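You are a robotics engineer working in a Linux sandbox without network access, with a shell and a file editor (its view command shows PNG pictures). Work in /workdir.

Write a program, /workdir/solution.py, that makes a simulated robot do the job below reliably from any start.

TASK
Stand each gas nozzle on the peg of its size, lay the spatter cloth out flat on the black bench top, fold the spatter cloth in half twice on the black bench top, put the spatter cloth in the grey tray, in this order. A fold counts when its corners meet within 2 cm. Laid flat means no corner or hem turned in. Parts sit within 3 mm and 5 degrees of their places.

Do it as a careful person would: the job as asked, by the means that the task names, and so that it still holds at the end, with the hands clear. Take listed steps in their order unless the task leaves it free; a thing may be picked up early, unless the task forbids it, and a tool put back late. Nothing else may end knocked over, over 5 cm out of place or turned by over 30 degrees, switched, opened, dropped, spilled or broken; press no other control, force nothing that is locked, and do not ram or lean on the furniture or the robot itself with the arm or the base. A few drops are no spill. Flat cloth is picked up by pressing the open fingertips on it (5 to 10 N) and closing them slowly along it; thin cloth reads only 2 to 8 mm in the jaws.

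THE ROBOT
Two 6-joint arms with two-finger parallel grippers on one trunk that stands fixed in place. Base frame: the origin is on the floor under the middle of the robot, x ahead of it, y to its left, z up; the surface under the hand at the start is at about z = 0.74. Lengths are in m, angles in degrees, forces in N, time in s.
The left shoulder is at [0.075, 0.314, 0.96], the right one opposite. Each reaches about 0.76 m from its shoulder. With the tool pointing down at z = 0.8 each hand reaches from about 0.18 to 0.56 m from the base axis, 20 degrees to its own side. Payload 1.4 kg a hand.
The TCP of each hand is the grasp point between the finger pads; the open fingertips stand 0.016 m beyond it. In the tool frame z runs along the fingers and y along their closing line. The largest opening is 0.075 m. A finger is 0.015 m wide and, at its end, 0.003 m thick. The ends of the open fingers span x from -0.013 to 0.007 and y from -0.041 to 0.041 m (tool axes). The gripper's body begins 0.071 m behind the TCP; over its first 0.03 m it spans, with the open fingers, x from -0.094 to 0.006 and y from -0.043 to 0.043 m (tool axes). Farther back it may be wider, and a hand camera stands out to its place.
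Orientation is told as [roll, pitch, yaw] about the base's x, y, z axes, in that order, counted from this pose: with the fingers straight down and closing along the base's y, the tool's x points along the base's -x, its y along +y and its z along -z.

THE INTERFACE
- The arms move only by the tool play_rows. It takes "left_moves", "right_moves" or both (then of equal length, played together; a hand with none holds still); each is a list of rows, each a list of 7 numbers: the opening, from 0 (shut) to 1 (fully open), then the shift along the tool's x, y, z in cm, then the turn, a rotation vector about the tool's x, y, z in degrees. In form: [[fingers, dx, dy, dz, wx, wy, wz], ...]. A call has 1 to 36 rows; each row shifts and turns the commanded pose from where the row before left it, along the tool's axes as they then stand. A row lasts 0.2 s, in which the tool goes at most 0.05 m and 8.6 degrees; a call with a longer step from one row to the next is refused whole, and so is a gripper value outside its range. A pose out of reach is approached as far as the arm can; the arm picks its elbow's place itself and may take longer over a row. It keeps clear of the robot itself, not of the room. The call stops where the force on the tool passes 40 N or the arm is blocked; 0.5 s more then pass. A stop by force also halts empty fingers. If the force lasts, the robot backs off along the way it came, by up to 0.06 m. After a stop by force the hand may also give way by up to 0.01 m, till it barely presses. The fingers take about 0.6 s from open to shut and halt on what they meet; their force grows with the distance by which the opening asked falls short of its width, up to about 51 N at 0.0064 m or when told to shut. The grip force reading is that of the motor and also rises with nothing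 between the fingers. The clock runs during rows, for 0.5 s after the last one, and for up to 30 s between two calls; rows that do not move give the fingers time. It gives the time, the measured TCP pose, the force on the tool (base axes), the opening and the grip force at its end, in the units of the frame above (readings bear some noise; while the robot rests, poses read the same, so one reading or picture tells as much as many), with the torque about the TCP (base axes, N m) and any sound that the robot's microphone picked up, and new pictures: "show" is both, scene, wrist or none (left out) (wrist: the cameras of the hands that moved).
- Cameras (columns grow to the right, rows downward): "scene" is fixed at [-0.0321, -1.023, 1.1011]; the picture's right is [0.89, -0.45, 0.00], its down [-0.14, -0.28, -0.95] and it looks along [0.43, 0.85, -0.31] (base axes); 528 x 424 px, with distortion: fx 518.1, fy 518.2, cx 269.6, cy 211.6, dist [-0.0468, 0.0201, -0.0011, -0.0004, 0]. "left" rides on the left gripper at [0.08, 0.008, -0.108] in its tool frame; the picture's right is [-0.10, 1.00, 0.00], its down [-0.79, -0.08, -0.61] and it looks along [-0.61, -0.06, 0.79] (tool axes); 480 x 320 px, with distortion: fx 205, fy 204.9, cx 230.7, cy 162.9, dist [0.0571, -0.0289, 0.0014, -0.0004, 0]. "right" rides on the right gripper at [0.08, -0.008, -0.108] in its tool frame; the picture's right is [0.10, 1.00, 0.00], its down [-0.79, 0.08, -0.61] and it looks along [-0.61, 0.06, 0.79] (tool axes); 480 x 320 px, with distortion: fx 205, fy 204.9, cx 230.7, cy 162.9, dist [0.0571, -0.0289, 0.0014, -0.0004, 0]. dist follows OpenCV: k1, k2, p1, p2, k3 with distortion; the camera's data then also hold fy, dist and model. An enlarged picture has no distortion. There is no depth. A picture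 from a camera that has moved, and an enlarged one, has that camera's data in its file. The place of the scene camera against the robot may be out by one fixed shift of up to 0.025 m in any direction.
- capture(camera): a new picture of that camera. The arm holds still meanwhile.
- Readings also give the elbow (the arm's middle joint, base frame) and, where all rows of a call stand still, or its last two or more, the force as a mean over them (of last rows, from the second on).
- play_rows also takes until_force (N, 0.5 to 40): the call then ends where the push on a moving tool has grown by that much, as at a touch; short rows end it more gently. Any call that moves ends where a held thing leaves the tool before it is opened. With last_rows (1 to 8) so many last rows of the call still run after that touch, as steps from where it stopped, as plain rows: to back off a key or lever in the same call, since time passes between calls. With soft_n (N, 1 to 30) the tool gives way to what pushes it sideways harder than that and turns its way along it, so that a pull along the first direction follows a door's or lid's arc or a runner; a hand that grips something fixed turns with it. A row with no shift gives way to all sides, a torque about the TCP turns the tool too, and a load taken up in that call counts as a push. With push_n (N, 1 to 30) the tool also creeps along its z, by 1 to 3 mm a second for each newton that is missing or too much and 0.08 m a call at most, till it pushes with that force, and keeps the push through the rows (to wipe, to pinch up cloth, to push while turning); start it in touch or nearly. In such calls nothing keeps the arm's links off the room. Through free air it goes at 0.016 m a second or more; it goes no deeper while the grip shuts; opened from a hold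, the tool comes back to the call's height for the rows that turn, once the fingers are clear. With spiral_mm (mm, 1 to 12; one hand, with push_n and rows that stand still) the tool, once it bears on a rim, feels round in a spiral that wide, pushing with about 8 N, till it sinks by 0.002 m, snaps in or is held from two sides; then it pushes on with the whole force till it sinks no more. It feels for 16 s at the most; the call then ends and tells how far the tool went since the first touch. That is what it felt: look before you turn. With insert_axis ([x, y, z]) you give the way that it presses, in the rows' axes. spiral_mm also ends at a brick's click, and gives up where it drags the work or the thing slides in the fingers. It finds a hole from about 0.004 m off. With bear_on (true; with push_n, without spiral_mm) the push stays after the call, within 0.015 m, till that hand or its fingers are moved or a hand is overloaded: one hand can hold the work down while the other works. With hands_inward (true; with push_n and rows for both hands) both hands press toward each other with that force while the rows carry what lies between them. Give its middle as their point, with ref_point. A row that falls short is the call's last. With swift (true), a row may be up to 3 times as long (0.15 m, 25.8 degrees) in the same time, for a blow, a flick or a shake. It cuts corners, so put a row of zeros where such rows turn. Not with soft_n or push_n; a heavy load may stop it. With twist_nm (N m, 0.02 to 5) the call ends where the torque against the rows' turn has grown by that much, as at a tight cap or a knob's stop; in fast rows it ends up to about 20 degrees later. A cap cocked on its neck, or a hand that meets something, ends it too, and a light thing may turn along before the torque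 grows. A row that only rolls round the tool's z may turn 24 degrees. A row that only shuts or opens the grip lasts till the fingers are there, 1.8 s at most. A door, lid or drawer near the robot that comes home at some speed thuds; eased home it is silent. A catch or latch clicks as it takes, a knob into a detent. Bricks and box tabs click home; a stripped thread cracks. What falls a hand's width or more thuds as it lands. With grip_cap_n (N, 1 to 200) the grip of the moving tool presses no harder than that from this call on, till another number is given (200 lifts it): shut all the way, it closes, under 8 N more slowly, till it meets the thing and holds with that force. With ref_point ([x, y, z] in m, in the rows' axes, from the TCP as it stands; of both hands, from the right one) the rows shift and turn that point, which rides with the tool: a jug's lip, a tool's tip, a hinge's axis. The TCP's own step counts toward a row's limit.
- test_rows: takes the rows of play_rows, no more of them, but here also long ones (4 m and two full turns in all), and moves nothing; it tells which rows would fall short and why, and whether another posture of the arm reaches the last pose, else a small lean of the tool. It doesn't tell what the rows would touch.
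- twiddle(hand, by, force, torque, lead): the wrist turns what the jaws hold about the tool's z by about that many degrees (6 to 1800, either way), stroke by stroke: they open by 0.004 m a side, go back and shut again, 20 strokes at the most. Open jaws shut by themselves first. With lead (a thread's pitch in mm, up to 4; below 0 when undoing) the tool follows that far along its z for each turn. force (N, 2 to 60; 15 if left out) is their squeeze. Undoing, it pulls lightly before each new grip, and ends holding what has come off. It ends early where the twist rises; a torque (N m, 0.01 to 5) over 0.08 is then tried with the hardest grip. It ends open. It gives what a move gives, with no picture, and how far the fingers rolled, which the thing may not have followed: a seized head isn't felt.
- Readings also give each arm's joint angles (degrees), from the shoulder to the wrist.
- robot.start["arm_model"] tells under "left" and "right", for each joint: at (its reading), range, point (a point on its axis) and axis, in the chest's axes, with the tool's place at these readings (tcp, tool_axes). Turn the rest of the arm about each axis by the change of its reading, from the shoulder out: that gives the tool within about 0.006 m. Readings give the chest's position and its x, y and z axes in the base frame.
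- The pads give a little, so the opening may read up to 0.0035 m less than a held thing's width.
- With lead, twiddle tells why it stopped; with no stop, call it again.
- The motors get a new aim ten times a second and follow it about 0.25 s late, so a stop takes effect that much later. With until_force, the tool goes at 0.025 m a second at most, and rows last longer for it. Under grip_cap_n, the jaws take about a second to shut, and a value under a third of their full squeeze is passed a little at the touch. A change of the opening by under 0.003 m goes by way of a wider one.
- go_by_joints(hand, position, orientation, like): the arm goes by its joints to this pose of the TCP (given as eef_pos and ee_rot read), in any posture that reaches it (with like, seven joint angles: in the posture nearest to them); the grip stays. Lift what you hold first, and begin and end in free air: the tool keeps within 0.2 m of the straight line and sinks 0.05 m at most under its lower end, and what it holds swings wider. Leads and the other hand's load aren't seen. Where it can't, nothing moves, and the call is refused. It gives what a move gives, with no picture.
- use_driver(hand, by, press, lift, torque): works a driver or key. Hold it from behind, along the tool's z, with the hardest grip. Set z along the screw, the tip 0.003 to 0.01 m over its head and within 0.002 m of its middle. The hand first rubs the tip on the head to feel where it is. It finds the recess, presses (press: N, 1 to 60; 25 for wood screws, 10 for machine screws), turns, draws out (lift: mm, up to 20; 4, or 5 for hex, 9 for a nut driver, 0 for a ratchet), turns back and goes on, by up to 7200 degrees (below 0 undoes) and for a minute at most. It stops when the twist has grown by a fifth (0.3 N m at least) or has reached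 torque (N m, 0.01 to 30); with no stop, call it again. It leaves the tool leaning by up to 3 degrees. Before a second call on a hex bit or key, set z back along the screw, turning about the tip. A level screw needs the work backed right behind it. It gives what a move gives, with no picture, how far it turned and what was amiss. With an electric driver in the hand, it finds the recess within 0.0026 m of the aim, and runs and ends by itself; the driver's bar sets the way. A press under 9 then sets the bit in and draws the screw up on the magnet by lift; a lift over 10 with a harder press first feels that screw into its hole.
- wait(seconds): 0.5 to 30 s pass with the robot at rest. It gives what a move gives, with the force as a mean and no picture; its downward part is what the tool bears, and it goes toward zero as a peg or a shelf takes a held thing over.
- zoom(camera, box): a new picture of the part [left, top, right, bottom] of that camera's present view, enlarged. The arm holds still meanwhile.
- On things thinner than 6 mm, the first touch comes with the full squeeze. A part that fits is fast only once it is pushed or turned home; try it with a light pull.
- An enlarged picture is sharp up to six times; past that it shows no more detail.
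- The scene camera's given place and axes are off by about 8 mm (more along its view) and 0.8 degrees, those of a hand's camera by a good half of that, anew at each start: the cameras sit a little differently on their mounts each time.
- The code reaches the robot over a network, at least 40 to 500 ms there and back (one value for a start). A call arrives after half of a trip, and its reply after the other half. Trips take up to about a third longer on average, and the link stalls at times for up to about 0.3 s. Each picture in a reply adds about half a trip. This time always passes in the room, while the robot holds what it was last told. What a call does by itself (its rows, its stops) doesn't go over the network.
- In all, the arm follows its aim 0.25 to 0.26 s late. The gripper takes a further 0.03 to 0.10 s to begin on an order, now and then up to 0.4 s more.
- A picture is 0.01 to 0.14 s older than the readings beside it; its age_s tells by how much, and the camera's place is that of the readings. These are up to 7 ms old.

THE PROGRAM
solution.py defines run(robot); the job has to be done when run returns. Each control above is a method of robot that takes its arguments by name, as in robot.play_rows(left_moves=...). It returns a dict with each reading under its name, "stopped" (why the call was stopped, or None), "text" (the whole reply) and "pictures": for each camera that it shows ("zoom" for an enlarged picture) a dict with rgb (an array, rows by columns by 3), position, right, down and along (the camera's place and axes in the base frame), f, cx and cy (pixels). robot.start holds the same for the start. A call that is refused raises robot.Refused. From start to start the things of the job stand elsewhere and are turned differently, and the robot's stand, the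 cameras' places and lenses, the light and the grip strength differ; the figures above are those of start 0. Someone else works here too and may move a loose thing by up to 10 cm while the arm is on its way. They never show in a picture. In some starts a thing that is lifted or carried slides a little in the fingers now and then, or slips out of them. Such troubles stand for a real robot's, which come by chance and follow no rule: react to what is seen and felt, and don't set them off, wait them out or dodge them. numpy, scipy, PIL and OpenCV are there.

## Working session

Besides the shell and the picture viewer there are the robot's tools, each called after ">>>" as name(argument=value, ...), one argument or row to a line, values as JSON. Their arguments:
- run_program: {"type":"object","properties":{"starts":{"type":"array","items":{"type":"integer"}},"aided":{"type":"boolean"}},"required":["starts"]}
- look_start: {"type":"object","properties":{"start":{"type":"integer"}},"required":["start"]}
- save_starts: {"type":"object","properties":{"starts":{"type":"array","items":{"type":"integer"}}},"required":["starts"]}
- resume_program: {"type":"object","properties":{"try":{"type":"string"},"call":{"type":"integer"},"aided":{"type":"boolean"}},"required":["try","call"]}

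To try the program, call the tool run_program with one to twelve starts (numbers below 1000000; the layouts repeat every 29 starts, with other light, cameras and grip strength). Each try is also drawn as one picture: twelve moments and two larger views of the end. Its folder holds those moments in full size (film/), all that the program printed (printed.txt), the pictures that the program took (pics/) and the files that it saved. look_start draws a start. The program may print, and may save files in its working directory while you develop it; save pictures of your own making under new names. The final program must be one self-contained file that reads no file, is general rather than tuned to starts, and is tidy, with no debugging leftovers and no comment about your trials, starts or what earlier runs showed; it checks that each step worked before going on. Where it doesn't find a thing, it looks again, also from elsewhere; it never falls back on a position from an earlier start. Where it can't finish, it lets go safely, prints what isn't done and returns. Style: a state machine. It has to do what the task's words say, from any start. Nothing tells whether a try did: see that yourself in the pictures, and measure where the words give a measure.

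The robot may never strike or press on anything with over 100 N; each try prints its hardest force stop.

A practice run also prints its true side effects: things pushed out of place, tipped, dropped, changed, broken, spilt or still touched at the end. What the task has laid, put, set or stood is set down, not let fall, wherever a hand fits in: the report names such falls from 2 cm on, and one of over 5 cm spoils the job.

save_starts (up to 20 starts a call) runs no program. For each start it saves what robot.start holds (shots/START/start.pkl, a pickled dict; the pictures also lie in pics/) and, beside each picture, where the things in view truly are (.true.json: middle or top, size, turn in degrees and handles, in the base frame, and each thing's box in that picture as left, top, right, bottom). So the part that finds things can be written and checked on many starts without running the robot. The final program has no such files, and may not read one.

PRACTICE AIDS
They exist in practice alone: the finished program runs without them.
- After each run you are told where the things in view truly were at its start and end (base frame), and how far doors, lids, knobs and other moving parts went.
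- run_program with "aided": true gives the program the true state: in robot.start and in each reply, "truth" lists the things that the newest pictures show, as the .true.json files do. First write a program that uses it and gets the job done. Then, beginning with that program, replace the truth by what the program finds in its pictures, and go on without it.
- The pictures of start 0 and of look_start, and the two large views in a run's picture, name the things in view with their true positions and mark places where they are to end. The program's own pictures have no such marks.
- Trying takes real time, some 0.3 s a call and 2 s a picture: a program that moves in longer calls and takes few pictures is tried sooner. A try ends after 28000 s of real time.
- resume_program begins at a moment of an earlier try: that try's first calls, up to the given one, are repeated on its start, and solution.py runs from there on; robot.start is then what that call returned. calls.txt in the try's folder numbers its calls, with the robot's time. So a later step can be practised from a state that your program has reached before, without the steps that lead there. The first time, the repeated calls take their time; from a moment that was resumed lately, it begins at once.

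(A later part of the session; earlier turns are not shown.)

```bash
cd /workdir; sed -n 328,346p src/70_cloth.py; cat src/25_cloth.py
```

```text
    LAYING = [(0.12, 0.99), (0.32, 0.88), (0.56, 0.65), (0.8, 0.28), (1.0, 0.0)]

    @staticmethod
    def middle_of(first, second, side):
        """The middle of the edge between two corners; the cloth lies on this side of it."""
        way = unit(second.p - first.p)
        return Corner((first.p + second.p) / 2, [way, across(way) * side])

    @staticmethod
    def onto_edge(edge, edges):
        along, inward = ((edges - edge.p) @ np.array(edge.ways).T).T
        inward = inward[(np.abs(along) < 0.015) & (np.abs(inward) < 0.05)]
        if len(inward) == 0:
            raise Trouble('an edge of the cloth is not where it was')
        return Corner(edge.inside(0, np.median(inward)), edge.ways)

    def measure_sides(self, corners):
        """The two corners and the middle of each hand's side, as that hand sees them."""
        sides = {self.left: (corners[0], corners[3]), self.right: (corners[1], corners[2])}


# ---------------------------------------------------------------- the bench and the tray

class Room:
    """A map of what stands in the way on the bench: pale things, the tray and the strip."""

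    GRID = Grid((0.05, -0.85), (1.0, 0.95), 0.005)

    def __init__(self, strip):
        self.strip, self.tray = strip, None
        self.pale, self.bare = np.zeros((2, *self.GRID.shape), bool)

    def add(self, view):
        lightness, plain = view.pale()
        lightness, seen = view.from_above(lightness, self.GRID, BENCH)
        plain = seen & (view.from_above(plain.astype(np.uint8), self.GRID, BENCH)[0] > 0)
        pale = (plain & (lightness > 0.5)).astype(np.uint8)
        things = np.zeros_like(pale)
        for contour in cv2.findContours(pale, cv2.RETR_EXTERNAL, cv2.CHAIN_APPROX_SIMPLE)[0]:
            if cv2.contourArea(contour) * self.GRID.step ** 2 > 0.003:
                cv2.fillConvexPoly(things, cv2.convexHull(contour), 1)
        self.pale |= things > 0
        self.bare |= plain & (things == 0) & (np.abs(lightness) < 0.3)

    def clearances(self, low_things=True):
        """A function that gives the distance of points from the things; negative inside."""
        taken = (self.pale & ~self.bare).astype(np.uint8)
        taken = cv2.morphologyEx(taken, cv2.MORPH_OPEN, np.ones((3, 3)))
        taken = cv2.morphologyEx(taken, cv2.MORPH_CLOSE, np.ones((15, 15)))
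        boxes = [rectangle(self.strip.p, np.degrees(self.strip.pose[2]), *PLATE[:2])]
        boxes += [self.tray.corners] if self.tray else []
        for box in boxes if low_things else []:
            cv2.fillConvexPoly(taken, self.GRID.cell(box)[:, ::-1].round().astype(np.int32), 1)
        distances = np.minimum(cv2.distanceTransform(1 - taken, cv2.DIST_L2, 5), 100)
        distances -= cv2.distanceTransform(taken, cv2.DIST_L2, 5)
        return lambda points: self.GRID.step * map_coordinates(
            distances, self.GRID.cell(points).T, order=1, mode='nearest')


class Tray:
    """The tray as a pale square; its way is the axis that points most to the right."""

    def __init__(self, view):
        lightness, plain = view.pale()
        votes = np.where(plain, np.clip(lightness * 4 - 0.8, -0.4, 1), 0)
        size, z = (TRAY_SIDE, TRAY_SIDE), BENCH + TRAY_HEIGHT
        grid = Grid(view.p[:2] - 0.6, view.p[:2] + 0.6, 0.008)
        _, place, yaw = best_box(view, votes, grid, z, size, range(-45, 45, 6))
        grid = Grid(place - 0.24, place + 0.24, 0.003)
        match, self.p, yaw = best_box(view, votes, grid, z, size, np.arange(-6, 7, 1.5) + yaw)
        self.yaw = wrapped(yaw, 90)
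        self.way = -across(direction(self.yaw))
        self.corners = rectangle(self.p, self.yaw, *size)
        self.found = match > 0.6


# ---------------------------------------------------------------- the cloth in the picture

def cloth_mask(view):
    orange = ((view.warmth > 0.14) & (view.redness > 0.28 * view.warmth)
              & (view.redness < 0.85 * view.warmth) & (view.hidden == 0))
    return cv2.morphologyEx(orange.astype(np.uint8), cv2.MORPH_OPEN, np.ones((3, 3)))


def cloth_patches(view, z):
    """The contours of all large pieces of cloth in the picture."""
    contours, _ = cv2.findContours(cloth_mask(view), cv2.RETR_EXTERNAL, cv2.CHAIN_APPROX_NONE)
    least = min(0.01 * view.hidden.size, (0.04 * view.f / (view.p[2] - z)) ** 2)
    return [contour[:, 0] for contour in contours if cv2.contourArea(contour) > least]


def cloth_edges(view, z=BENCH + 0.002):
    """Points of the cloth's outline that are really seen, on a level plane."""
    pixels = np.vstack(cloth_patches(view, z) + [np.zeros((0, 2), int)])
    margin = 2 * int(2 + view.f / 80) + 1
    blind = cv2.dilate(view.hidden, np.ones((margin, margin)))
    blind[:3] = blind[-3:] = blind[:, :3] = blind[:, -3:] = 1
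    return view.on_plane(pixels[blind[pixels[:, 1], pixels[:, 0]] == 0], z)[:, :2]


def fitted_line(points, way):
    """A point on the line through the points, and its direction as near as may be to the way."""
    line = cv2.fitLine(points.astype(np.float32), cv2.DIST_L1, 0, 1e-4, 1e-3).ravel().astype(float)
    return line[2:], line[:2] * np.sign(line[:2] @ way)


class Corner:
    """A corner of the cloth and the ways in which its two hems leave it."""

    def __init__(self, p, ways, blunt=0.0):
        self.p, self.ways, self.blunt = p, ways, blunt

    @property
    def angle(self):
        return float(np.degrees(np.arccos(np.clip(self.ways[0] @ self.ways[1], -1, 1))))

    def inside(self, first, second):
        """The place so far along the first hem and so far along the second."""
        return self.p + self.ways[0] * first + self.ways[1] * second

    def on_outline(self, edges, within=0.04, span=(0.006, 0.05)):
        """This corner as these outline points show it, or None."""
        near = edges[np.linalg.norm(edges - self.p, axis=1) < within + span[1]]
        if len(near) < 10:
            return None
        tip = near[np.argmin(near @ (self.ways[0] + self.ways[1]))]
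        offsets = edges - tip
        distances = np.linalg.norm(offsets, axis=1)
        lines = []
        for way, other in (self.ways, self.ways[::-1]):
            hem = edges[(distances > span[0]) & (distances < span[1])
                        & (offsets @ way > offsets @ other)]
            if len(hem) < 5 or np.ptp(hem @ way) < 0.012:
                return None
            lines.append(fitted_line(hem, way))
        corner = Corner(tip, [way for _, way in lines])
        if length(tip - self.p) > within or not 50 < corner.angle < 130:
            return None
        normals = np.array([across(way) for _, way in lines])
        crossing = np.linalg.solve(normals, [across(way) @ point for point, way in lines])
        corner.blunt = float(np.linalg.norm(near - crossing, axis=1).min())
        corner.p = crossing if corner.blunt < 0.006 else tip
        return corner

    def on_cloth(self, view, within=0.05):
        """This corner where it lies on top of other cloth, found by its hems' shadows, or None."""
        grid = Grid(self.p - 0.12, self.p + 0.12, 0.001)
        inner = cv2.erode(cloth_mask(view), np.ones((9, 9))).astype(np.float32)
        light, seen = view.from_above(view.light, grid, BENCH + 0.004)
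        inner = view.from_above(inner, grid, BENCH + 0.004)[0] * seen
        around = (cv2.GaussianBlur(light * inner, (0, 0), 4)
                  / (cv2.GaussianBlur(inner, (0, 0), 4) + 1e-3))
        dark = (around - cv2.GaussianBlur(light, (0, 0), 0.8)) * (inner > 0.99)
        dark = np.clip(dark / np.sqrt((dark ** 2).sum() / (inner.sum() + 1) + 1e-12), -1.0, 1.0)
        steps = np.arange(-within, within, grid.step)
        places = self.p + np.stack(np.meshgrid(steps, steps), -1).reshape(-1, 2)
        scores, ways = [], []
        for way in self.ways:
            trials = [direction(heading(way) + off) for off in range(-18, 19, 2)]
            lines = np.array([map_coordinates(
                dark, grid.cell(places[:, None] + np.linspace(0.002, 0.06, 30)[:, None] * trial).T,
                order=1).mean(0) for trial in trials])
            scores.append(lines.max(0))
            ways.append(np.array(trials)[lines.argmax(0)])
        best = np.argmax(np.sqrt(np.maximum(scores, 0)).sum(0))
        if min(score[best] for score in scores) < 0.2:
            return None
        return Corner(places[best], [way[best] for way in ways])


def middle_and_yaw(corners):
    """Of the cloth with these corners; the yaw is that from its near side to its far side."""
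    places = np.array([corner.p for corner in corners])
    return places.mean(0), heading(places[2:].sum(0) - places[:2].sum(0))


def side_lengths(corners):
    """Of the near, right, far and left side."""
    return np.array([length(corners[k].p - corners[k - 3].p) for k in range(4)])


class Outline:
    """The cloth's outline on the bench, from views of one camera."""

    GRID = Grid((0.05, -0.85), (0.95, 0.6), 0.002)

    def __init__(self, views, z=BENCH + 0.002):
        cloth, seen = np.zeros((2, *self.GRID.shape), bool)
        for view in views:
            mask = np.zeros_like(view.hidden)
            cv2.drawContours(mask, [patch[:, None] for patch in cloth_patches(view, z)], -1, 1, -1)
            mask, shown = view.from_above(mask, self.GRID, z)
            cloth |= shown & (mask > 0)
            seen |= shown
        _, labels, boxes, _ = cv2.connectedComponentsWithStats(
            cv2.dilate(cloth.astype(np.uint8), np.ones((25, 25))))
        self.found = len(boxes) > 1
        if not self.found:
            return
        cloth &= labels == 1 + boxes[1:, 4].argmax()
        points = self.GRID.place(np.argwhere(cloth)).astype(np.float32)
        self.hull = cv2.convexHull(points)[:, 0].astype(float)
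        self.area = cv2.contourArea(self.hull.astype(np.float32))
        edges = np.vstack([cloth_edges(view, z) for view in views])
        low, high = self.hull.min(0) - 0.01, self.hull.max(0) + 0.01
        self.edges = edges[((edges > low) & (edges < high)).all(1)]
        blind = cv2.dilate((~seen).astype(np.uint8), np.ones((7, 7)))
        self.whole = not blind[tuple(self.GRID.cell(self.polygon()).round().astype(int).T)].any()

    def polygon(self):
        return cv2.approxPolyDP(self.hull.astype(np.float32), 0.012, True)[:, 0].astype(float)

    def lengthways(self, yaw):
        """The heading of the outline's longer axis, as near as may be to this yaw."""
        _, size, angle = cv2.minAreaRect(self.hull.astype(np.float32))
        return yaw + wrapped(angle + 90 * (size[1] > size[0]) - yaw, 180)

    def corners(self, yaw=0.0):
        """Near left, near right, far right and far left corner as seen along about this yaw."""
        middle, size, angle = cv2.minAreaRect(self.hull.astype(np.float32))
        quarters = round((yaw - angle) / 90)
        box = rectangle(middle, angle + 90 * quarters, *(size[::-1] if quarters % 2 else size))
        corners = []
        for k, (sideways, lengthways) in enumerate([(1, 3), (0, 2), (3, 1), (2, 0)]):
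            guess = Corner(box[k], [unit(box[sideways] - box[k]), unit(box[lengthways] - box[k])])
            corner = guess.on_outline(self.edges, 0.07, (0.025, 0.09))
            if corner is None:
                guess.blunt = float(np.linalg.norm(self.hull - guess.p, axis=1).min())
            corners.append(corner or guess)
        return corners

    def vertex_pairs(self, least, most):
        """Pairs of the outline's vertices so far apart, as corners of a hem that would join them."""
        polygon, middle = self.polygon(), self.hull.mean(0)
        for first, second in itertools.combinations(polygon, 2):
            if least < length(second - first) < most:
                way = unit(second - first)
                inward = across(way) * np.sign(across(way) @ (middle - first))
                yield Corner(first, [way, inward]), Corner(second, [-way, inward])

    def whole_hems(self):
        """The long hems that lie out with both their corners, each with a measure of its flaws."""
        hems = []
        for guesses in self.vertex_pairs(LONG - 0.07, LONG + 0.04):
            ends = [guess.on_outline(self.edges, 0.03, (0.01, 0.07)) for guess in guesses]
            if None in ends or ((self.hull - guesses[0].p) @ guesses[0].ways[1]).min() < -0.04:
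                continue
            skew = max(abs(wrapped(heading(way) - heading(guessed)))
                       for end, guess in zip(ends, guesses) for way, guessed in zip(end.ways, guess.ways))
            flaw = (max(0.0, LONG - length(ends[0].p - ends[1].p)) + skew / 1500
                    + max(end.blunt for end in ends))
            if skew < 30 and flaw < 0.08:
                hems.append((flaw, sorted(ends, key=lambda end: -end.p[1])))
        return hems

    def turned_hem(self):
        """The best square corner, and where the other end of its long hem lies if turned in."""
        polygon, options = self.polygon(), []
        for k, vertex in enumerate(polygon):
            others = [other for other in np.roll(polygon, -k, axis=0) if length(other - vertex) > 0.05]
            ways = [unit(others[0] - vertex), unit(others[-1] - vertex)]
            for guess in (Corner(vertex, ways), Corner(vertex, ways[::-1])):
                corner = guess.on_outline(self.edges, 0.03, (0.01, 0.14))
                if corner is not None:
                    opposite = np.linalg.norm(self.hull - corner.inside(LONG, SHORT), axis=1).min()
                    options.append((abs(corner.angle - 90) / 200 + opposite, corner))
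        if not options:
            return None
        free = min(options, key=lambda option: option[0])[1]
        inward = across(free.ways[0]) * np.sign(across(free.ways[0]) @ free.ways[1])
        along, deep = ((self.edges - free.p) @ way for way in (free.ways[0], inward))
        hem_end = along[np.abs(deep) < 0.01].max()
        crease = self.edges[(deep > 0.015) & (deep < 0.15) & (along > hem_end - 0.03)]
        if len(crease) < 5:
            return None
        origin, way = fitted_line(crease, inward)
        ways = [mirrored(hem, np.zeros(2), way) for hem in (-free.ways[0], inward)]
        return free, Corner(mirrored(free.inside(LONG, 0), origin, way), ways)
```

```bash
cd /workdir; cat src/40_hands.py; cat src/60_nozzles.py
```

```text
# ---------------------------------------------------------------- handling cloth

STILL = [0.0] * 6


class Hands:
    """One or two arms that move in step."""

    def __init__(self, *arms):
        self.arms, self.link = arms, arms[0].link

    def follow(self, legs, grip, step=0.03, **options):
        """Goes through legs of one pose for each arm."""
        counts, last = [], [arm.pose() for arm in self.arms]
        legs = [[arm.eased(np.asarray(p, float), R) for arm, (p, R) in zip(self.arms, leg)] for leg in legs]
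        for leg in legs:
            counts.append(max(row_count(np.subtract(p, p0), turn_vector(R0.T @ R), step)
                              for (p0, R0), (p, R) in zip(last, leg)))
            last = leg
        return self.link.play({arm: arm.rows([(*leg[k], grip) for leg in legs], counts=counts)
                               for k, arm in enumerate(self.arms)}, **options)

    def go(self, legs, grip, step=0.03):
        """Like follow, but makes sure that the hands get there."""
        for _ in range(3):
            stopped = self.follow(legs, grip, step)
            if stopped:
                raise Trouble(f'a move was stopped: {stopped}')
            gaps = [length(arm.pose()[0] - p) for arm, (p, _) in zip(self.arms, legs[-1])]
            if max(gaps) < 0.025:
                return
            legs = legs[-1:]
        raise Trouble('the hands do not get to their places')

    def hover(self, goals, height, opening):
        """Brings the fingertips over (place, axes), by way of a safe height."""
        ends = [tips_at(place, height, R) for place, R in goals]
        poses, legs = [arm.pose() for arm in self.arms], []
        if max(length((p - end)[:2]) for (p, _), (end, _) in zip(poses, ends)) > 0.06:
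            legs.append([(at(p, max(p[2], 0.86)), R) for p, R in poses])
            legs.append([([max(end[0], 0.3), end[1] + 0.02 * arm.side, 0.87], R)
                         for arm, (end, R) in zip(self.arms, ends)])
        self.go(legs + [ends], opening / FULL_OPENING, 0.045)

    def nudge(self, changes, grip, count):
        """Rows that shift and turn each arm's command by a small change (base axes)."""
        moves = {}
        for arm, change in zip(self.arms, changes):
            R = arm.reading()[1]
            moves[arm] = [[grip, *(R.T @ change[:3] * 100 / count),
                           *np.degrees(R.T @ change[3:] / count)]] * count
        return moves

    def play(self, *parts):
        return self.link.play({arm: sum((part[arm] for part in parts), []) for arm in self.arms})

    def grips(self, values):
        return {arm: [[value, *STILL] for value in values] for arm in self.arms}

    def press(self, goals, opening, force, top):
        """Sets the open fingertips down at (place, axes) so that both bear alike."""
        grip = opening / FULL_OPENING
        slopes = [R[2, 1] for _, R in goals]
        goals = [(place, turn(rolling_axis(R) * arm.roll) @ R)
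                 for arm, (place, R) in zip(self.arms, goals)]
        for height, step in ((0.04, 0.03), (0.012, 0.015), (0.012, 0.015)):
            self.follow([[tips_at(place, top + height, R) for place, R in goals]], grip, step)
        gaps = [np.r_[tips_at(place, top, R)[0] - arm.pose()[0], turn_vector(R @ arm.pose()[1].T)]
                for arm, (place, R) in zip(self.arms, goals)]
        presses = [arm.yielding(force) for arm in self.arms]
        self.play(self.nudge(gaps, grip, 4), self.nudge(presses, grip, 6), self.grips([grip] * 2))
        rolls = [0.0] * len(self.arms)
        for _ in range(7):
            changes = []
            for k, arm in enumerate(self.arms):
                lack, lean = force - arm.value('ft_force')[2], arm.tip_moment()
                uneven = abs(lean) > 0.25 * force * opening and lack < force / 2
                if uneven and rolls[k] is not None:
                    turned = rolls[k] * lean < 0
                    roll = -rolls[k] / 2 if turned else rolls[k] or np.sign(lean) * 0.011
                    rolls[k] = roll if abs(roll) > 0.004 else None
                else:
                    roll = 0.0
                changes.append(arm.yielding(np.clip(lack, -6, 6) * (abs(lack) > 2))
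                               + np.r_[0, 0, 0, rolling_axis(arm.pose()[1]) * roll])
            if not np.any(changes):
                break
            self.play(self.nudge(changes, grip, 2), self.grips([grip]))
        for arm, slope in zip(self.arms, slopes):
            arm.roll = float(np.clip(arm.pose()[1][2, 1] - slope, -0.035, 0.035))
        return presses

    def closing(self, arm, count, draw, rise):
        """Rows that shut the jaws; with a draw, that fingertip stands still and higher by the rise."""
        R, width = arm.reading()[1], arm.width
        widths = np.linspace(width, 0, count + 1)
        rolls = np.diff(np.minimum(rise / np.maximum(widths, 0.001), 0.18)) * np.sign(R[:2, 1] @ draw)
        rows = []
        for grip, roll in zip(widths[1:] / FULL_OPENING, rolls):
            swing = rolling_axis(R) * roll
            shift = at(draw, 0) * width / 2 / count - np.cross(swing, R[:, 2] * TIP)
            rows.append([min(grip, 1.0), *(R.T @ shift * 100), *np.degrees(R.T @ swing)])
            R = turn(swing) @ R
        return rows

    def pinch(self, goals, opening, force=8.0, top=0.002, draws=None, rise=0.0):
        """Presses the open fingertips on the cloth and shuts them slowly along it."""
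        presses = self.press(goals, opening, force, top)
        draws = draws or [np.zeros(2)] * len(self.arms)
        for _ in range(3):
            count = int(max(arm.width for arm in self.arms) / 0.0045) + 1
            closing = {arm: self.closing(arm, count, draw, rise) for arm, draw in zip(self.arms, draws)}
            if not self.play(closing, self.grips([0.0] * 2)):
                break
            again = self.nudge(presses, 0.0, 4)
            self.play({arm: [[arm.width / FULL_OPENING, *row[1:]] for row in rows]
                       for arm, rows in again.items()})
        self.play(self.nudge([-press for press in presses], 0.0, 3))

    def let_go(self, opening=0.04, rise=0.08):
        grip = opening / FULL_OPENING
        self.play(self.grips([grip * share for share in (0.25, 0.5, 0.75, 1, 1)]))
        self.rise(rise, grip)

    def rise(self, height, grip):
        self.follow([[(p + UP * height, R) for p, R in (arm.pose() for arm in self.arms)]], grip, 0.02)

    def set_down(self, goals, top, force):
        """Brings the shut fingertips down on the cloth at (place, axes) to bear with this force."""
        for _ in range(2):
            self.follow([[tips_at(place, top + 0.012, R) for place, R in goals]], 0.0, 0.015)
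        changes = [np.r_[0, 0, BENCH + top - arm.tips()[2], 0, 0, 0] + arm.yielding(force)
                   for arm in self.arms]
        self.play(self.nudge(changes, 0.0, 5), self.grips([0.0] * 2))

    def lift_off(self, force, height=0.09):
        self.play(self.nudge([np.r_[0, 0, 0.006, 0, 0, 0] - arm.yielding(force)
                              for arm in self.arms], 0.0, 3))
        self.rise(height, 0.0)

    def slide(self, legs, top, force=4.0):
        """Presses the shut fingertips on the cloth and takes it through legs of (place, axes)."""
        self.hover(legs[0], 0.06, 0.0)
        self.set_down(legs[0], top, force)
        for leg in legs[1:]:
            lacks = [np.clip(force - arm.value('ft_force')[2], -4, 3) for arm in self.arms]
            goals = [tips_at(place, arm.tips()[2] - BENCH, R) for arm, (place, R) in zip(self.arms, leg)]
            extra = [arm.yielding(0.7 * lack) for arm, lack in zip(self.arms, lacks)]
            self.follow([[(p + more[:3], turn(more[3:]) @ R)
                          for (p, R), more in zip(goals, extra)]], 0.0, 0.012)
        self.lift_off(force)


# ---------------------------------------------------------------- standing the nozzles

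def upright_grasp(size, foot, R):
    """The TCP that holds the round foot of an upright nozzle just behind the fingertips."""
    height = nozzle_height(size) / 4 + 0.0025 + 0.005 * length(R[:2, 2])
    return foot + UP * height - R[:, 2] * (TIP - 0.006)


def lying_grasp(nozzle, forward, tilt):
    """The pose that holds a lying nozzle across its foot; the hand faces the foot or, with -1, the mouth."""
    R = pointing(heading(-forward * nozzle.axis), tilt)
    middle = nozzle.p + nozzle.axis * 0.36 * nozzle_height(nozzle.size)
    p = middle - R[:, 2] * (TIP - 0.005)
    lowest = p[2] + R[2, 2] * TIP - 0.007 * abs(R[2, 0])
    return p + UP * max(0.0, middle[2] - nozzle_radius(nozzle.size) + 0.0045 - lowest), R


def nozzle_opening(size, room):
    return 2 * (nozzle_radius(size) + room)


class NozzleWork:
    """Finds the nozzles and stands them on their pegs with one hand."""

    # along and across the strip, the hand's yaw
    LOOKS = [(-0.09, 0.15, 0), (0.07, 0.17, 60), (0.04, 0.15, -60), (-0.16, 0.26, 45),
             (0.0, 0.33, 60), (0.0, -0.08, -50), (-0.2, 0.02, 0), (0.14, 0.0, 0), (-0.05, 0.0, 80),
             (-0.05, 0.0, -80), (-0.14, -0.16, -40), (0.15, 0.35, 30), (-0.1, 0.45, 70)]
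    HOVER = 0.075
    ROOMY = 0.008

    def __init__(self, arm, strip, room):
        self.arm, self.strip, self.room = arm, strip, room
        self.loose, self.seated = {}, set()
        self.clearance = self.origin = None

    # ---- looking

    def look(self, around=None, margin=0.0):
        """A picture in which the nozzles on their pegs are covered."""
        view = self.arm.look(around, margin)
        for size in self.seated:
            view.hide(nozzle_rings(size)[0] * [1.3, 1.3, 1.1] + self.strip.seat(size))
        return view

    def search(self):
        """Looks round until every nozzle is accounted for."""
        self.loose = {}
        for x, y, yaw in self.LOOKS:
            if len(self.loose) + len(self.seated) == len(SIZES):
                break
            pose = self.arm.viewpoint(self.strip.point(x, y), 0.3, yaw)
            if pose is None:
                continue
            self.arm.travel(*pose, grip=1.0)
            view = self.look()
            self.room.add(view)
            self.clearance = self.room.clearances(low_things=False)
            for spot in brown_spots(view):
                known = any(length((spot - other.centre)[:2]) < 0.02 for other in self.loose.values())
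                if not known and self.clearance([spot])[0] > -0.01:
                    self.enter(self.identify(spot))

    def enter(self, nozzle):
        if nozzle is None or nozzle.size in self.seated:
            return
        if nozzle.upright and length(nozzle.p - self.strip.seat(nozzle.size)) < 0.007:
            self.seated.add(nozzle.size)
            self.loose.pop(nozzle.size, None)
        else:
            self.loose[nozzle.size] = nozzle

    def identify(self, place, margin=0.04, finders=(standing_nozzle, lying_nozzle)):
        """The nozzle that an enlarged picture shows near this place, or None."""
        view = self.look([at(place, BENCH + 0.02)], margin)
        spots = [spot for spot in brown_spots(view) if length((spot - place)[:2]) < 0.025]
        if not spots:
            return None
        spot = min(spots, key=lambda spot: length((spot - place)[:2]))
        floor = BENCH + PLATE[2] if self.strip.covers(spot) else FLOOR
        nozzle = max((find(view, spot, floor) for find in finders), key=lambda nozzle: nozzle.worth)
        return nozzle if nozzle.fits else None

    # ---- planning

    def gap(self, size, p, R, room):
        """How clear of everything but this nozzle and its peg the open gripper stays at a pose."""
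        body = gripper_points(nozzle_opening(size, room))
        points = body @ R.T + p
        heights = points[:, 2] - BENCH
        gaps = [0.012, (self.clearance(points) + 0.2 * heights).min() - 0.01,
                heights[body[:, 2] < -0.05].min(),
                np.maximum(points[:, 0] - STAND[0], points[:, 2] - STAND[1]).min() + 0.008]
        if not self.strip.covers(p + R[:, 2] * 0.01):
            beside = np.abs((points - self.strip.p) @ self.strip.R) - PLATE * [0.5, 0.5, 1]
            gaps.append(beside.max(1).min())
        rods = [(other.p, other.axis, nozzle_radius(other.size), nozzle_height(other.size))
                for other in self.loose.values() if other.size != size]
        rods += [(self.strip.seat(other), UP, nozzle_radius(other), nozzle_height(other))
                 if other in self.seated else (self.strip.seat(other), UP, other / 2000, PEG_HEIGHT)
                 for other in SIZES if other != size]
        for foot, axis, radius, height in rods:
            along = (points - foot) @ axis
            beside = np.linalg.norm(np.cross(points - foot, axis), axis=1) - radius
            gaps.append(np.max([beside, along - height, -along], axis=0).min())
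        return min(gaps)

    def way_out(self, R):
        """The way in which the hand comes and goes; leant back, it has to follow its fingers."""
        return UP if R[2, 0] <= 0 else -R[:, 2]

    def reaches(self, p, R):
        return self.arm.reaches(p, R) and self.arm.reaches(p + self.way_out(R) * self.HOVER, R)

    def best_yaw(self, size, foot, tilt, room, liked):
        """The yaw that keeps the hand clearest of other things there, with that clearance."""
        outward, options = heading(foot - self.arm.chain.shoulder), []
        for yaw in outward + np.arange(-100, 101, 10):
            R = pointing(yaw, tilt)
            gap = self.gap(size, upright_grasp(size, foot, R), R, room)
            options.append((gap - abs(yaw - liked) * 3e-5, yaw))
        for gap, yaw in sorted(options, reverse=True):
            R = pointing(yaw, tilt)
            if self.reaches(upright_grasp(size, foot, R), R):
                return gap, yaw
        return -np.inf, outward

    def plan(self, nozzle):
        """The worth of the best way to move an upright nozzle, and the hand's axes at both ends."""
        seat, plans = self.strip.seat(nozzle.size), [(-np.inf, None, None)]
        for tilt in (0, 10, 20, 28, 35, 41, 46, 49):
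            put_gap, put_yaw = self.best_yaw(nozzle.size, seat, tilt, 0.005, 0)
            if put_gap > -np.inf:
                gap, yaw = self.best_yaw(nozzle.size, nozzle.p, tilt, 0.008, put_yaw)
                plans.append((min(gap, put_gap, self.ROOMY), pointing(yaw, tilt), pointing(put_yaw, tilt)))
                if plans[-1][0] >= self.ROOMY:
                    break
        return max(plans, key=lambda plan: plan[0])

    def choose(self):
        """The largest upright nozzle that can be taken freely, else the one with the most room."""
        options = [(-np.inf, None, None, None)]
        for size in sorted(self.loose, reverse=True):
            if self.loose[size].upright:
                options.append((*self.plan(self.loose[size]), self.loose[size]))
                if options[-1][0] >= self.ROOMY:
                    break
        return max(options, key=lambda option: option[0])

    def lying_grasps(self, nozzle):
        """The gap, the hand's facing and its tilt for each grasp in reach."""
        grasps = []
        for forward, tilt in itertools.product((1, -1), (-38, -32, -20, 0, 15, 28, 36, 41, 45)):
            pose = lying_grasp(nozzle, forward, tilt)
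            if self.reaches(*pose):
                grasps.append((self.gap(nozzle.size, *pose, 0.006), forward, tilt))
        return grasps

    def settings(self, nozzle, grasp, tilt):
        """Free poses with this tilt that set the held nozzle down, each with the nozzle as it then is."""
        foot, axis = grasp[1].T @ (nozzle.p - grasp[0]), grasp[1].T @ nozzle.axis
        places = [self.strip.point(x, y) for x in (-0.04, 0.02, -0.1, 0.08) for y in (0.14, 0.2, 0.1)]
        others = [other.centre for other in self.loose.values() if other.size != nozzle.size]
        for place, yaw in itertools.product(places, (0, 60, -60, 90, -90, 30, -30)):
            R, moved = pointing(yaw, tilt), copy.copy(nozzle)
            moved.axis = R @ axis
            moved.p = at(place, FLOOR + nozzle_radius(nozzle.size) * length(moved.axis[:2]))
            p = moved.p - R @ foot
            if (all(length((other - place)[:2]) > 0.06 for other in others)
                    and self.gap(nozzle.size, p, R, 0.008) > 0.004 and self.reaches(p, R)):
                yield (p, R), moved

    def righting(self, nozzle):
        """A grasp from which one turn of the hand stands the lying nozzle up, and that pose."""
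        grasps = [grasp[1:] for grasp in self.lying_grasps(nozzle) if grasp[0] > 0.002]
        for swing, (forward, tilt) in itertools.product((84, 78, 73), grasps):
            if -38 <= tilt - forward * swing <= 46:
                grasp = lying_grasp(nozzle, forward, tilt)
                for pose, _ in self.settings(nozzle, grasp, tilt - forward * swing):
                    return forward, tilt, pose
        return None

    def shifting(self, nozzle):
        """A grasp and a pose that lay the nozzle down where it can be stood up."""
        for gap, forward, tilt in sorted(self.lying_grasps(nozzle), reverse=True):
            if gap > -0.006:
                for pose, moved in self.settings(nozzle, lying_grasp(nozzle, forward, tilt), tilt):
                    if self.righting(moved):
                        return forward, tilt, pose
        return None

    # ---- handling

    def take(self, nozzle, grasp, room):
        """Picks the nozzle up at the pose grasp(nozzle); gives its foot and axis in the tool's axes."""
        arm, size = self.arm, nozzle.size
        finders = [standing_nozzle if nozzle.upright else lying_nozzle]
        p, R = grasp(nozzle)
        way = self.way_out(R)
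        arm.travel(p + way * self.HOVER, R, nozzle_opening(size, room) / FULL_OPENING, height=0.84)
        for height in (0.033, 0.003):
            nozzle = self.identify(nozzle.centre, 0.03, finders)
            if nozzle is None or nozzle.size != size or length(turn_vector(R.T @ grasp(nozzle)[1])) > 0.5:
                raise Trouble(f'the {size} mm nozzle is not where it was')
            p, R = grasp(nozzle)
            arm.move(p + way * height, R, step=0.012, tries=1)
        arm.move(p, R, step=0.005, within=0.002)
        self.origin = p, R = arm.pose()
        arm.set_grip(0.0)
        if abs(arm.width - 2 * nozzle_radius(size) + 0.0014) > 0.003:
            self.release()
            raise Trouble(f'the {size} mm nozzle is not in the fingers')
        del self.loose[size]
        arm.move(p + way * self.HOVER, R, step=0.02, tries=1)
        return R.T @ (nozzle.p - p) * [1, 0, 1], unit(R.T @ nozzle.axis * [1, 0, 1])

    def holds(self):
        return self.arm.grip == 0 and self.arm.width > 0.008

    def check_hold(self):
        if not self.holds():
            raise Trouble('the nozzle has slipped out')

    def creep(self, shift):
        self.arm.play([[0.0, *(self.arm.reading()[1].T @ shift * 100), 0, 0, 0]])

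    def release(self):
        arm = self.arm
        p, R = arm.pose()
        width = max(arm.width, 0.02)
        arm.play([[(width + more) / FULL_OPENING, *STILL] for more in (0.005, 0.012, 0.012)])
        arm.move(p + self.way_out(R) * 0.065, R, step=0.015, tries=1)

    def set_down(self, p, R):
        """Lowers the held nozzle till the bench bears it, and lets go."""
        arm = self.arm
        arm.travel(p + UP * 0.05, R, height=0.85)
        arm.move(p + UP * 0.012, R, step=0.012, within=0.004, tries=2)
        start = arm.pose()[0][2]
        for count in range(1, 11):
            self.creep(at(0.5 * (p - arm.pose()[0]), -0.002))
            if arm.pose()[0][2] - start + 0.002 * count > 0.005:
                break
        self.release()

    def put_down(self):
        """Takes a nozzle that the hand still holds back to where it was, and lifts the hand clear."""
        if self.holds():
            self.set_down(*self.origin)
        p, R = self.arm.pose()
        if p[2] < 0.82:
            self.arm.move(at(p, 0.84), R, step=0.02, tries=1)

    def aim(self, size, foot, axis):
        """The pose that seats the held nozzle, from pictures of the peg and of the fingers."""
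        view = self.arm.look()
        fit = self.strip.fit(view, (0.002, 0.008), (6, 4, 3, 2))
        change = fit.x if fit.share > 0.4 and fit.hits > 30 else np.zeros(6)
        back = turn(change[3:]).T
        top = view.p + back @ (self.strip.seat(size) + UP * PEG_HEIGHT - view.p - change[:3])
        p, R = view.tool_p, view.tool_R
        view = self.arm.look([p + R @ (foot + axis * 0.015)], 0.028)
        held = max((Nozzle(view, size, p + R @ foot, R @ axis, [shift, shift, 0.003, swing, swing, 0.001],
                           (20, 12, 7, 4, 2.5)) for shift, swing in ((0.001, 0.03), (0.003, 0.15))),
                   key=lambda held: held.worth * (1.0 if held.axis @ R @ axis > 0.998 else 0.85))
        if held.share > 0.45:
            foot, axis = R.T @ (held.p - p), R.T @ held.axis
        R = turn(np.cross(R @ axis, back @ UP)) @ R
        return top - UP * PEG_HEIGHT - R @ foot, R

    def line_up(self, top, R):
        """Brings the nozzle just over the peg's head; the soft joints need many small steps."""
        self.arm.move(top + UP * 0.01, R, step=0.004, tries=1)
        for _ in range(12):
            gap = top - self.arm.pose()[0]
            sink = np.clip(gap[2] + 0.0035, -0.002, 0.001)
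            if length(gap[:2]) < 0.0007 and sink > -0.001:
                break
            self.creep(at(np.clip(0.55 * gap, -0.002, 0.002), sink))

    def feel_round(self, top, yaw):
        """Slides the nozzle about on the peg's head till it drops."""
        arm, level = self.arm, self.arm.pose()[0][2]
        offsets = [direction(yaw + angle) * radius for radius, step in ((0.0015, 60), (0.003, 30))
                   for angle in range(180, 540, step)]
        for offset in offsets:
            for attempt in range(3):
                gap, force = (top - arm.pose()[0])[:2] + offset, arm.value('ft_force')[2]
                if attempt and length(gap) < 0.0006:
                    break
                self.creep(at(np.clip(0.7 * gap, -0.0015, 0.0015), -0.001 * (force < 3) + 0.0007 * (force > 7)))
                if arm.pose()[0][2] < level - 0.003 or not self.holds():
                    return

    def insert(self, home, R):
        """Lowers the nozzle over the peg; tells whether it went home."""
        arm, top = self.arm, home + UP * PEG_HEIGHT
        self.line_up(top, R)
        self.check_hold()
        start = arm.pose()[0][2]
        for count in range(1, 13):
            self.creep(at(0.5 * (top - arm.pose()[0]), -0.0015))
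            if arm.pose()[0][2] < top[2] - 0.007:
                break
            if arm.pose()[0][2] - start + 0.0015 * count > 0.004:
                self.feel_round(top, heading(-R[:, 0]))
                break
        for _ in range(8):
            level = arm.pose()[0][2]
            self.creep(-UP * 0.003)
            if arm.value('ft_force')[2] > 8 and level - arm.pose()[0][2] < 0.001:
                break
        self.check_hold()
        return arm.pose()[0][2] - home[2] < 0.006

    def sits(self, size, place):
        """Whether an enlarged picture shows this nozzle down on its peg."""
        nozzle = standing_nozzle(self.look([place + UP * 0.02], 0.035), place, place[2], [size])
        return nozzle.fits and length(nozzle.p - place) < 0.006

    def seat(self, nozzle, take_R, put_R):
        arm, size = self.arm, nozzle.size
        foot, axis = self.take(nozzle, lambda seen: (upright_grasp(size, seen.p, take_R), take_R), 0.008)
        home, R = self.strip.seat(size) - put_R @ foot, put_R
        self.check_hold()
        arm.travel(home + UP * 0.065, R, height=0.84)
        for ahead in (0.0, -0.002, 0.002):
            self.check_hold()
            arm.move(home + UP * (PEG_HEIGHT + 0.018), R, step=0.012, within=0.004, tries=2)
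            self.check_hold()
            home, R = self.aim(size, foot, axis)
            if self.insert(home + at(direction(heading(-R[:, 0])) * ahead, 0), R):
                break
        else:
            raise Trouble(f'the {size} mm nozzle does not go on its peg')
        p, R = arm.pose()
        self.release()
        if not self.sits(size, at(p + R @ foot, self.strip.seat(size)[2])):
            raise Trouble(f'the {size} mm nozzle is not seen on its peg')
        self.seated.add(size)

    def stand_up(self, nozzle):
        """Stands a lying nozzle on the bench, or else lays it where that can be done."""
        plan = self.righting(nozzle) or self.shifting(nozzle)
        if plan is None:
            raise Trouble(f'the {nozzle.size} mm nozzle lies out of reach')
        forward, tilt, (p, R) = plan
        foot, _ = self.take(nozzle, lambda seen: lying_grasp(seen, forward, tilt), 0.006)
        self.check_hold()
        self.set_down(p, R)
        self.enter(self.identify(p + R @ foot))

    def move_one(self):
        worth, take_R, put_R, nozzle = self.choose()
        lying = [other for other in self.loose.values() if not other.upright]
        if lying and worth < 0.003:
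            self.stand_up(max(lying, key=lambda other: max(self.lying_grasps(other), default=(-1,))))
        elif worth > -0.01:
            self.seat(nozzle, take_R, put_R)
        else:
            raise Trouble('no nozzle can be taken')
```

```bash
cd /workdir; sed -n 312,328p src/70_cloth.py; for r in 076 081; do for d in runs/${r}_*; do echo "$d: $(grep -a '^#' $d/printed.txt | cut -c1-75 | head -8 | tr '\n' '|')"; done; done 2>/dev/null | cut -c1-560; nproc
```

```text
            span, leads = self.take_turned_hem(*turned)
        else:
            span, leads = self.take_hem(self.widest_tips(outline), self.TIP)
        self.seek_flaps = True
        self.drape(span, leads)

    def is_flat(self, corners):
        """Whether the smoothed cloth shows its full size and four sharp corners."""
        slack = 0.002 * np.clip(self.passes - 2, 0, 4)
        excess = side_lengths(corners) - [LONG, SHORT] * 2
        return (self.smoothed and (excess + [0.009, -0.002, 0.009, -0.002]).min() > -slack
                and excess.max() < 0.026 + slack and max(corner.blunt for corner in corners) < 0.014 + slack)

    # ---- the first fold

    RIDGE = 0.045  # the jaws' opening for a pinch in the middle of a side
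    LAYING = [(0.12, 0.99), (0.32, 0.88), (0.56, 0.65), (0.8, 0.28), (1.0, 0.0)]
runs/076_start1: #58 L [2.2][2.9] [-21,-3,-2,2] seen [-26,6,8,5] [9,1,6,1] x [-46,-8] top 10|#110 L [2.2,2.2] [-1,0,-3,5] seen [1,9,6,8] [6,1,3,1] x [-31,-18] top 6|#139 f1 [-6,10][-5,9] imb [-3,2]|#156 turned [-9,0][-10,0] -30|#196 held [3.6,5.0] [[42,23],[40,28]] half [236,251] L [-32,-27] z [14,46] |#201 TROUBLE the hands do not get to their places|
runs/076_start10: #52 L [2.3][2.3] [-25,-24,-7,4] seen [-38,0,5,1] [13,4,3,1] x [-54,-3] top |#101 L [2.3,2.3] [-1,0,-4,4] seen [-7,8,6,5] [1,3,8,1] x [-18,-24] top 7|#123 T the cloth is not held at its middle [-6,-32]|#140 L [2.3,2.3][2.3,2.3] [-2,-86,-2,-54] seen [-8,-72,7,-54] [5,2,5,1] x [|#184 L [2.3,2.3] [-2,-1,-3,4] seen [-4,12,7,4] [2,3,4,1] x [-25,-17] top 5|#203 T the cloth is not held at its middle [-8,-30]|#214 L [2.3,2.3][2.3,2.0] [-6,-78,-2,-58] seen [-12,-67,3,-56] [7,4,9,1] x |#259 L [2.3,2.3] [-2,-1,-4,4] seen [-1,13,8,4] [4,4,5,1] x [-2
runs/076_start14: #50 L [2.2][2.5] [-20,-6,0,-2] seen [-29,6,-1,-5] [4,3,7,3] x [2,-15] top 1|#106 L [2.3,2.3] [-2,-8,-2,-20] seen [-18,1,8,-17] [3,3,2,1] x [-13,-22] to|#177 L [0.0,2.3][2.4] [0,4,-3,4] seen [0,14,4,4] [3,3,2,1] x [-16,-18] top |#204 f1 [-5,9][-7,8] imb [-1,0]|#221 turned [-10,-2][-10,-5] -10|#260 held [2.5,6.0] [[49,27],[41,25]] half [233,230] L [-56,-21] z [20,41] |#280 f2 max 14 0-1[9,-6] 3-2[3,-7] 0-3[-3,-7] 1-2[-9,-7] z[8,1,3,6] 27|#297 t2 max 13 0-1[7,7] 3-2[6,3] 0-3[6,-5] 1-2[5,-9] z[8,1,3,5]|
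runs/076_start16: #53 L [2.0][2.3] [-18,-4,0,-1] seen [-21,5,-4,0] [5,1,1,2] x [-26,-17] top |#95 L [2.6,2.6] [-1,3,-2,4] seen [6,10,3,7] [6,4,3,2] x [-34,-25] top 5|
runs/076_start17: #57 L [2.0][2.3] [-29,-41,-6,-38] seen [-43,-36,4,-33] [2,3,1,1] x [-14,-7]|#108 L [2.3,2.3] [-2,3,-4,5] seen [151,28,147,4] [1,38,140,0] x [-19,-25] t|#111 T the hands do not get to their places|#132 L  [-2,3,-4,5] seen [151,29,147,5] [1,34,143,2] x [-19,-25] top 5|#135 T the hands do not get to their places|#156 L  [-2,3,-4,5] seen [151,28,146,5] [2,38,143,1] x [-19,-25] top 5|#159 T the hands do not get to their places|
runs/076_start2: #51 L [2.5][2.4] [-28,-3,-3,-3] seen [-26,7,4,-4] [2,3,1,1] x [-37,-26] top|#100 L [2.5,2.7] [0,0,-4,5] seen [4,12,4,6] [2,3,2,0] x [-20,-31] top 6|#124 f1 [-7,10][-4,6] imb [-4,2]|#141 turned [-12,1][-8,1] -35|#179 held [2.5,6.1] [[39,23],[38,28]] half [236,245] L [-47,-26] z [16,29] |#199 f2 max 27 0-1[-9,-9] 3-2[-3,-14] 0-3[-14,0] 1-2[-9,-4] z[19,1,3,4] 32|#205 TROUBLE the right hand does not reach far enough|
runs/076_start20: #55 L [2.4][2.4] [-18,-2,-1,0] seen [-13,0,7,-1] [4,2,2,1] x [-21,-13] top |#81 f1 [-11,4][-8,10] imb [-2,4]|#98 turned [-5,-8][-11,-5] -10|#135 held [2.8,6.4] [[40,23],[40,27]] half [239,222] L [-41,-18] z [17,20] |#155 f2 max 58 0-1[-44,19] 3-2[1,-6] 0-3[-55,19] 1-2[-10,-6] z[11,1,3,16] 3|#172 t2 max 54 0-1[-17,-39] 3-2[7,0] 0-3[-19,-50] 1-2[5,-11] z[14,1,3,16]|#198 tray [12.0] max 45 0-1[-9,-42] 3-2[15,-1] 0-3[-18,-41] 1-2[6,0] z[18,1|
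runs/076_start24: #57 L [2.0][2.4] [-15,-5,-4,-4] seen [-23,1,6,-1] [3,2,6,1] x [-21,-11] top|#99 L [2.2,2.4] [-1,0,-5,4] seen [-5,6,4,5] [0,3,7,1] x [-21,-20] top 6|#123 f1 [-5,11][-4,8] imb [-6,4]|#149 turned [-11,-2][-8,-2] -10|#192 held [3.1,4.8] [[36,23],[44,27]] half [248,229] L [-52,-15] z [15,16] |#212 f2 max 38 0-1[-28,-9] 3-2[-7,-13] 0-3[-23,-4] 1-2[-3,-8] z[18,1,3,15] |#229 t2 max 39 0-1[13,-30] 3-2[13,-3] 0-3[8,-27] 1-2[8,0] z[18,1,4,15]|#268 tray [11.2] max 70 0-1[-7,-69] 3-2[18,-15] 0-3[-19,-54] 1-2[6,0] z[14,|
runs/076_start3: #46 L [1.9][2.2] [-49,-5,-6,-124] seen [-6,3,0,-14] [73,5,2,2] x [85,-16] t|#54 T a corner of the cloth is not where it was|#64 L  [-49,-5,-6,-124] seen [-11,0,0,-11] [75,7,2,2] x [85,-16] top 35|#72 T a corner of the cloth is not where it was|#82 L  [-49,-5,-6,-124] seen [-11,5,0,-9] [77,4,3,3] x [85,-16] top 35|#90 T a corner of the cloth is not where it was|#100 L  [-49,-5,-6,-124] seen [-12,0,-2,-7] [78,6,2,1] x [85,-16] top 35|#108 T a corner of the cloth is not where it was|
runs/076_start5: #53 L [2.7][2.3] [-17,-5,-4,0] seen [-15,8,9,-1] [9,5,2,2] x [-44,-6] top 1|#97 L [2.7,2.7] [-2,2,-6,4] seen [-3,14,7,6] [11,2,3,2] x [-35,-15] top 5|#157 L [0.0,2.3][3.0] [-2,0,-5,4] seen [2,5,8,7] [5,1,2,1] x [-31,-26] top |#180 f1 [-6,7][-3,6] imb [-3,4]|#206 turned [-8,-4][-7,-1] -10|#244 held [2.3,4.9] [[44,26],[43,28]] half [235,227] L [-48,-32] z [17,28] |#264 f2 max 49 0-1[-40,-9] 3-2[-17,-13] 0-3[-29,1] 1-2[-7,-3] z[10,1,3,14] |#282 t2 max 49 0-1[0,-41] 3-2[10,-17] 0-3[-8,-31] 1-2[2,-7] z[11,1,4,13]|
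runs/076_start6: #53 L [2.3][2.3] [-24,-43,-2,2] seen [-45,-21,1,3] [5,0,2,0] x [-28,4] top |#103 L [2.6,2.6] [-99,-45,-24,0] seen [-65,15,-34,-1] [9,2,6,1] x [-51,11] |#148 L [3.6,2.3] [-95,-32,-28,3] seen [-48,20,-24,2] [5,4,2,1] x [-43,-3] t|#192 L [2.3,2.3] [-97,-37,-74,2] seen [-65,8,-39,1] [8,2,1,1] x [-26,11] to|
runs/076_start9: #54 L [2.4][2.4] [-19,-4,-1,2] seen [-19,-2,4,3] [8,7,0,2] x [-48,-10] top |#98 L [2.4,2.0] [0,3,-3,4] seen [5,10,3,5] [5,4,2,2] x [-31,-21] top 5|#123 f1 [-7,9][-3,10] imb [1,5]|#140 turned [-8,-4][-11,0] -15|#177 held [3.2,6.4] [[39,23],[41,29]] half [236,222] L [-45,-20] z [17,51] |#197 f2 max 35 0-1[-21,1] 3-2[-9,-4] 0-3[-20,1] 1-2[-8,-4] z[22,1,3,8] 28|#214 t2 max 33 0-1[-6,-17] 3-2[1,-11] 0-3[-5,-16] 1-2[2,-10] z[22,1,3,9]|#240 tray [6.0] max 39 0-1[-12,-30] 3-2[-6,-24] 0-3[-1,-11] 1-2[5,-5] z[23,|
runs/081_start0: #51 D L[-16,-36,0,0] s[432,326,450,351]b7 x[-34,-3,310,316] 2.7 2.7 tug0|#87 N L[0,0,-2,-12] s[440,364,446,339]b6 x[-22,-44,305,315] 2.4/2.4|#119 P L[-5,-16,-3,1] s[437,350,452,353]b6 x[-12,-5,329,339] 2.2/1.6|#143 D L[-15,-11,-6,-27] s[422,344,444,326]b9 x[-9,-11,327,314] 2.4/2.2|#173 P L[-7,-75,-6,2] s[435,339,447,356]b48 x[-10,68,340,339] 2.2/1.9|
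runs/081_start1: #47 D L[-14,-83,-7,2] s[435,351,439,355]b82 x[-47,18,284,305] 1.4 2.2 tug0|#103 N L[0,-62,-2,6] s[431,297,443,358]b7 x[-51,-9,278,304] 2.2/0.0 2.5|#133 Q L[-2,-48,-2,-39] s[439,313,452,315]b10 x[31,47,349,342] 2.2/2.2|#165 N L[-10,0,-3,3] s[427,364,447,358]b13 x[-29,-6,344,324] 9.0/2.2|#191 D L[-28,-2,-2,-1] s[411,364,446,355]b11 x[-19,-11,337,330] 2.2/2.2|#233 Q L[-11,-28,-2,-67] s[427,332,455,290]b13 x[46,33,355,329] 2.2/0.0 2.2|#267 N L[-13,-3,-3,2] s[425,368,448,362]b14 x[-29,-9,338,323] 2.5/2.5|
runs/081_start10: #49 D L[-21,-13,-4,0] s[414,354,447,351]b4 x[-42,-22,315,308] 2.0 2.3 tug0|#78 N L[0,-1,-5,-19] s[437,355,441,334]b21 x[-24,-28,321,307] 2.3/2.3|#111 P L[-4,-4,-5,-12] s[436,360,450,344]b6 x[-15,-9,337,323] 2.0/2.3|#141 D L[-23,-39,-8,-1] s[392,352,429,357]b9 x[-23,8,318,326] 2.3/2.3|#173 P L[-11,-6,-6,0] s[429,354,438,357]b8 x[-21,-7,337,329] 2.0/2.3|
runs/081_start13: #32 TROUBLE a move was stopped: stopped in row 4 (left hand): the held thin|
runs/081_start14: #52 D L[-25,-22,-25,-4] s[388,336,422,342]b9 x[-35,-5,323,311] 1.9 2.3 tug0|#83 N L[-3,-26,-24,-13] s[415,341,419,332]b8 x[-20,-12,312,315] 2.3/2.3|#113 R L[-3,-14,-3,5] s[429,351,442,352]b7 x[-7,-8,328,348] 2.2/2.2|#143 D L[-31,-6,-8,-36] s[401,362,408,333]b9 x[-6,2,345,308] 2.3/2.4|#176 R L[-15,-19,-3,-8] s[423,344,452,344]b12 x[-5,8,339,337] 2.2/2.2|
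runs/081_start16: #49 D L[-17,-2,-1,-1] s[422,355,441,350]b5 x[-39,-26,322,310] 2.0 2.6 tug0|#90 N L[-4,3,-4,3] s[435,357,443,352]b7 x[-38,-42,311,315] 2.3/2.3|#126 P L[-7,-20,-3,-1] s[439,347,409,352]b5 x[-22,-30,299,326] 2.0/2.3|#148 D L[-24,-29,-8,-16] s[411,325,430,336]b17 x[-21,-9,312,313] 2.3/2.3|#179 P L[-8,-25,-6,1] s[427,355,446,355]b20 x[-26,-10,315,325] 2.0/2.3|
runs/081_start17: #46 D L[-28,-5,-1,-2] s[414,348,444,347]b7 x[-25,-13,332,323] 2.3 2.8 tug0|#83 N L[-23,-5,-3,-8] s[407,353,445,347]b4 x[-17,-18,326,325] 2.3/2.3|#123 Q L[-7,-72,-3,-8] s[431,336,445,345]b46 x[32,61,339,374] 2.5/0.0 2.2|#155 N L[-28,-1,-4,-4] s[410,360,442,349]b14 x[-12,-11,338,334] 2.9/2.7|#181 D L[-27,-44,-4,-21] s[403,322,442,327]b9 x[-11,1,307,318] 2.4/2.3|#211 Q L[-3,-69,-10,-50] s[438,288,434,304]b9 x[31,70,350,331] 2.6/2.2|#247 N L[-1,2,-5,0] s[445,361,446,351]b11 x[-24,-23,329,326] 2.3/2.3|
runs/081_start2: #40 D L[-16,-15,-8,1] s[414,348,441,336]b6 x[-28,-16,319,323] 2.5 2.2 tug0|#77 N L[-3,-7,-9,5] s[433,358,439,348]b6 x[-31,-25,318,324] 2.2/2.4|#109 R L[-5,-3,-1,3] s[433,363,450,352]b4 x[-26,-15,332,327] 2.4/2.1|#135 D L[-17,-14,-7,1] s[412,357,444,334]b5 x[-9,-3,333,342] 2.2/2.4|#166 R L[-8,-6,-1,4] s[429,361,450,355]b8 x[-17,-8,336,337] 2.1/2.2|
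runs/081_start21: #49 D L[-58,-74,-145,-8] s[382,361,385,353]b280 x[-55,53,24,284] 2.7 2.5 tu|#84 N L[-18,-26,-284,-48] s[492,270,486,269]b178 x[-13,23,179,288] 2.3/2.9|#114 R L[-11,-17,-296,-26] s[422,342,427,338]b188 x[38,325,292,324] 3.2/2.5|#150 TROUBLE the fingers get no hold on the cloth|
runs/081_start3: #43 D L[-82,-52,-8,-114] s[407,313,432,253]b9 x[77,8,306,299] 1.9 2.7 tug0|#77 N L[-55,-6,-10,-137] s[422,349,436,250]b3 x[29,-38,303,223] 3.4/2.2|#102 TROUBLE a corner of the cloth is not where it was|
runs/081_start5: #50 D L[-14,-64,-1,-4] s[402,311,449,345]b6 x[-55,18,304,291] 2.3 2.3 tug-1|#88 N L[-3,-34,-1,-22] s[425,327,446,332]b5 x[-37,-10,306,291] 2.3/2.3|#110 TROUBLE a corner of the cloth is not where it was|
runs/081_start6: #43 D L[-46,-28,0,0] s[437,345,436,351]b56 x[-31,6,326,319] 2.6 3.0 tug0|#88 TROUBLE the fingers get no hold on the cloth|
2
```

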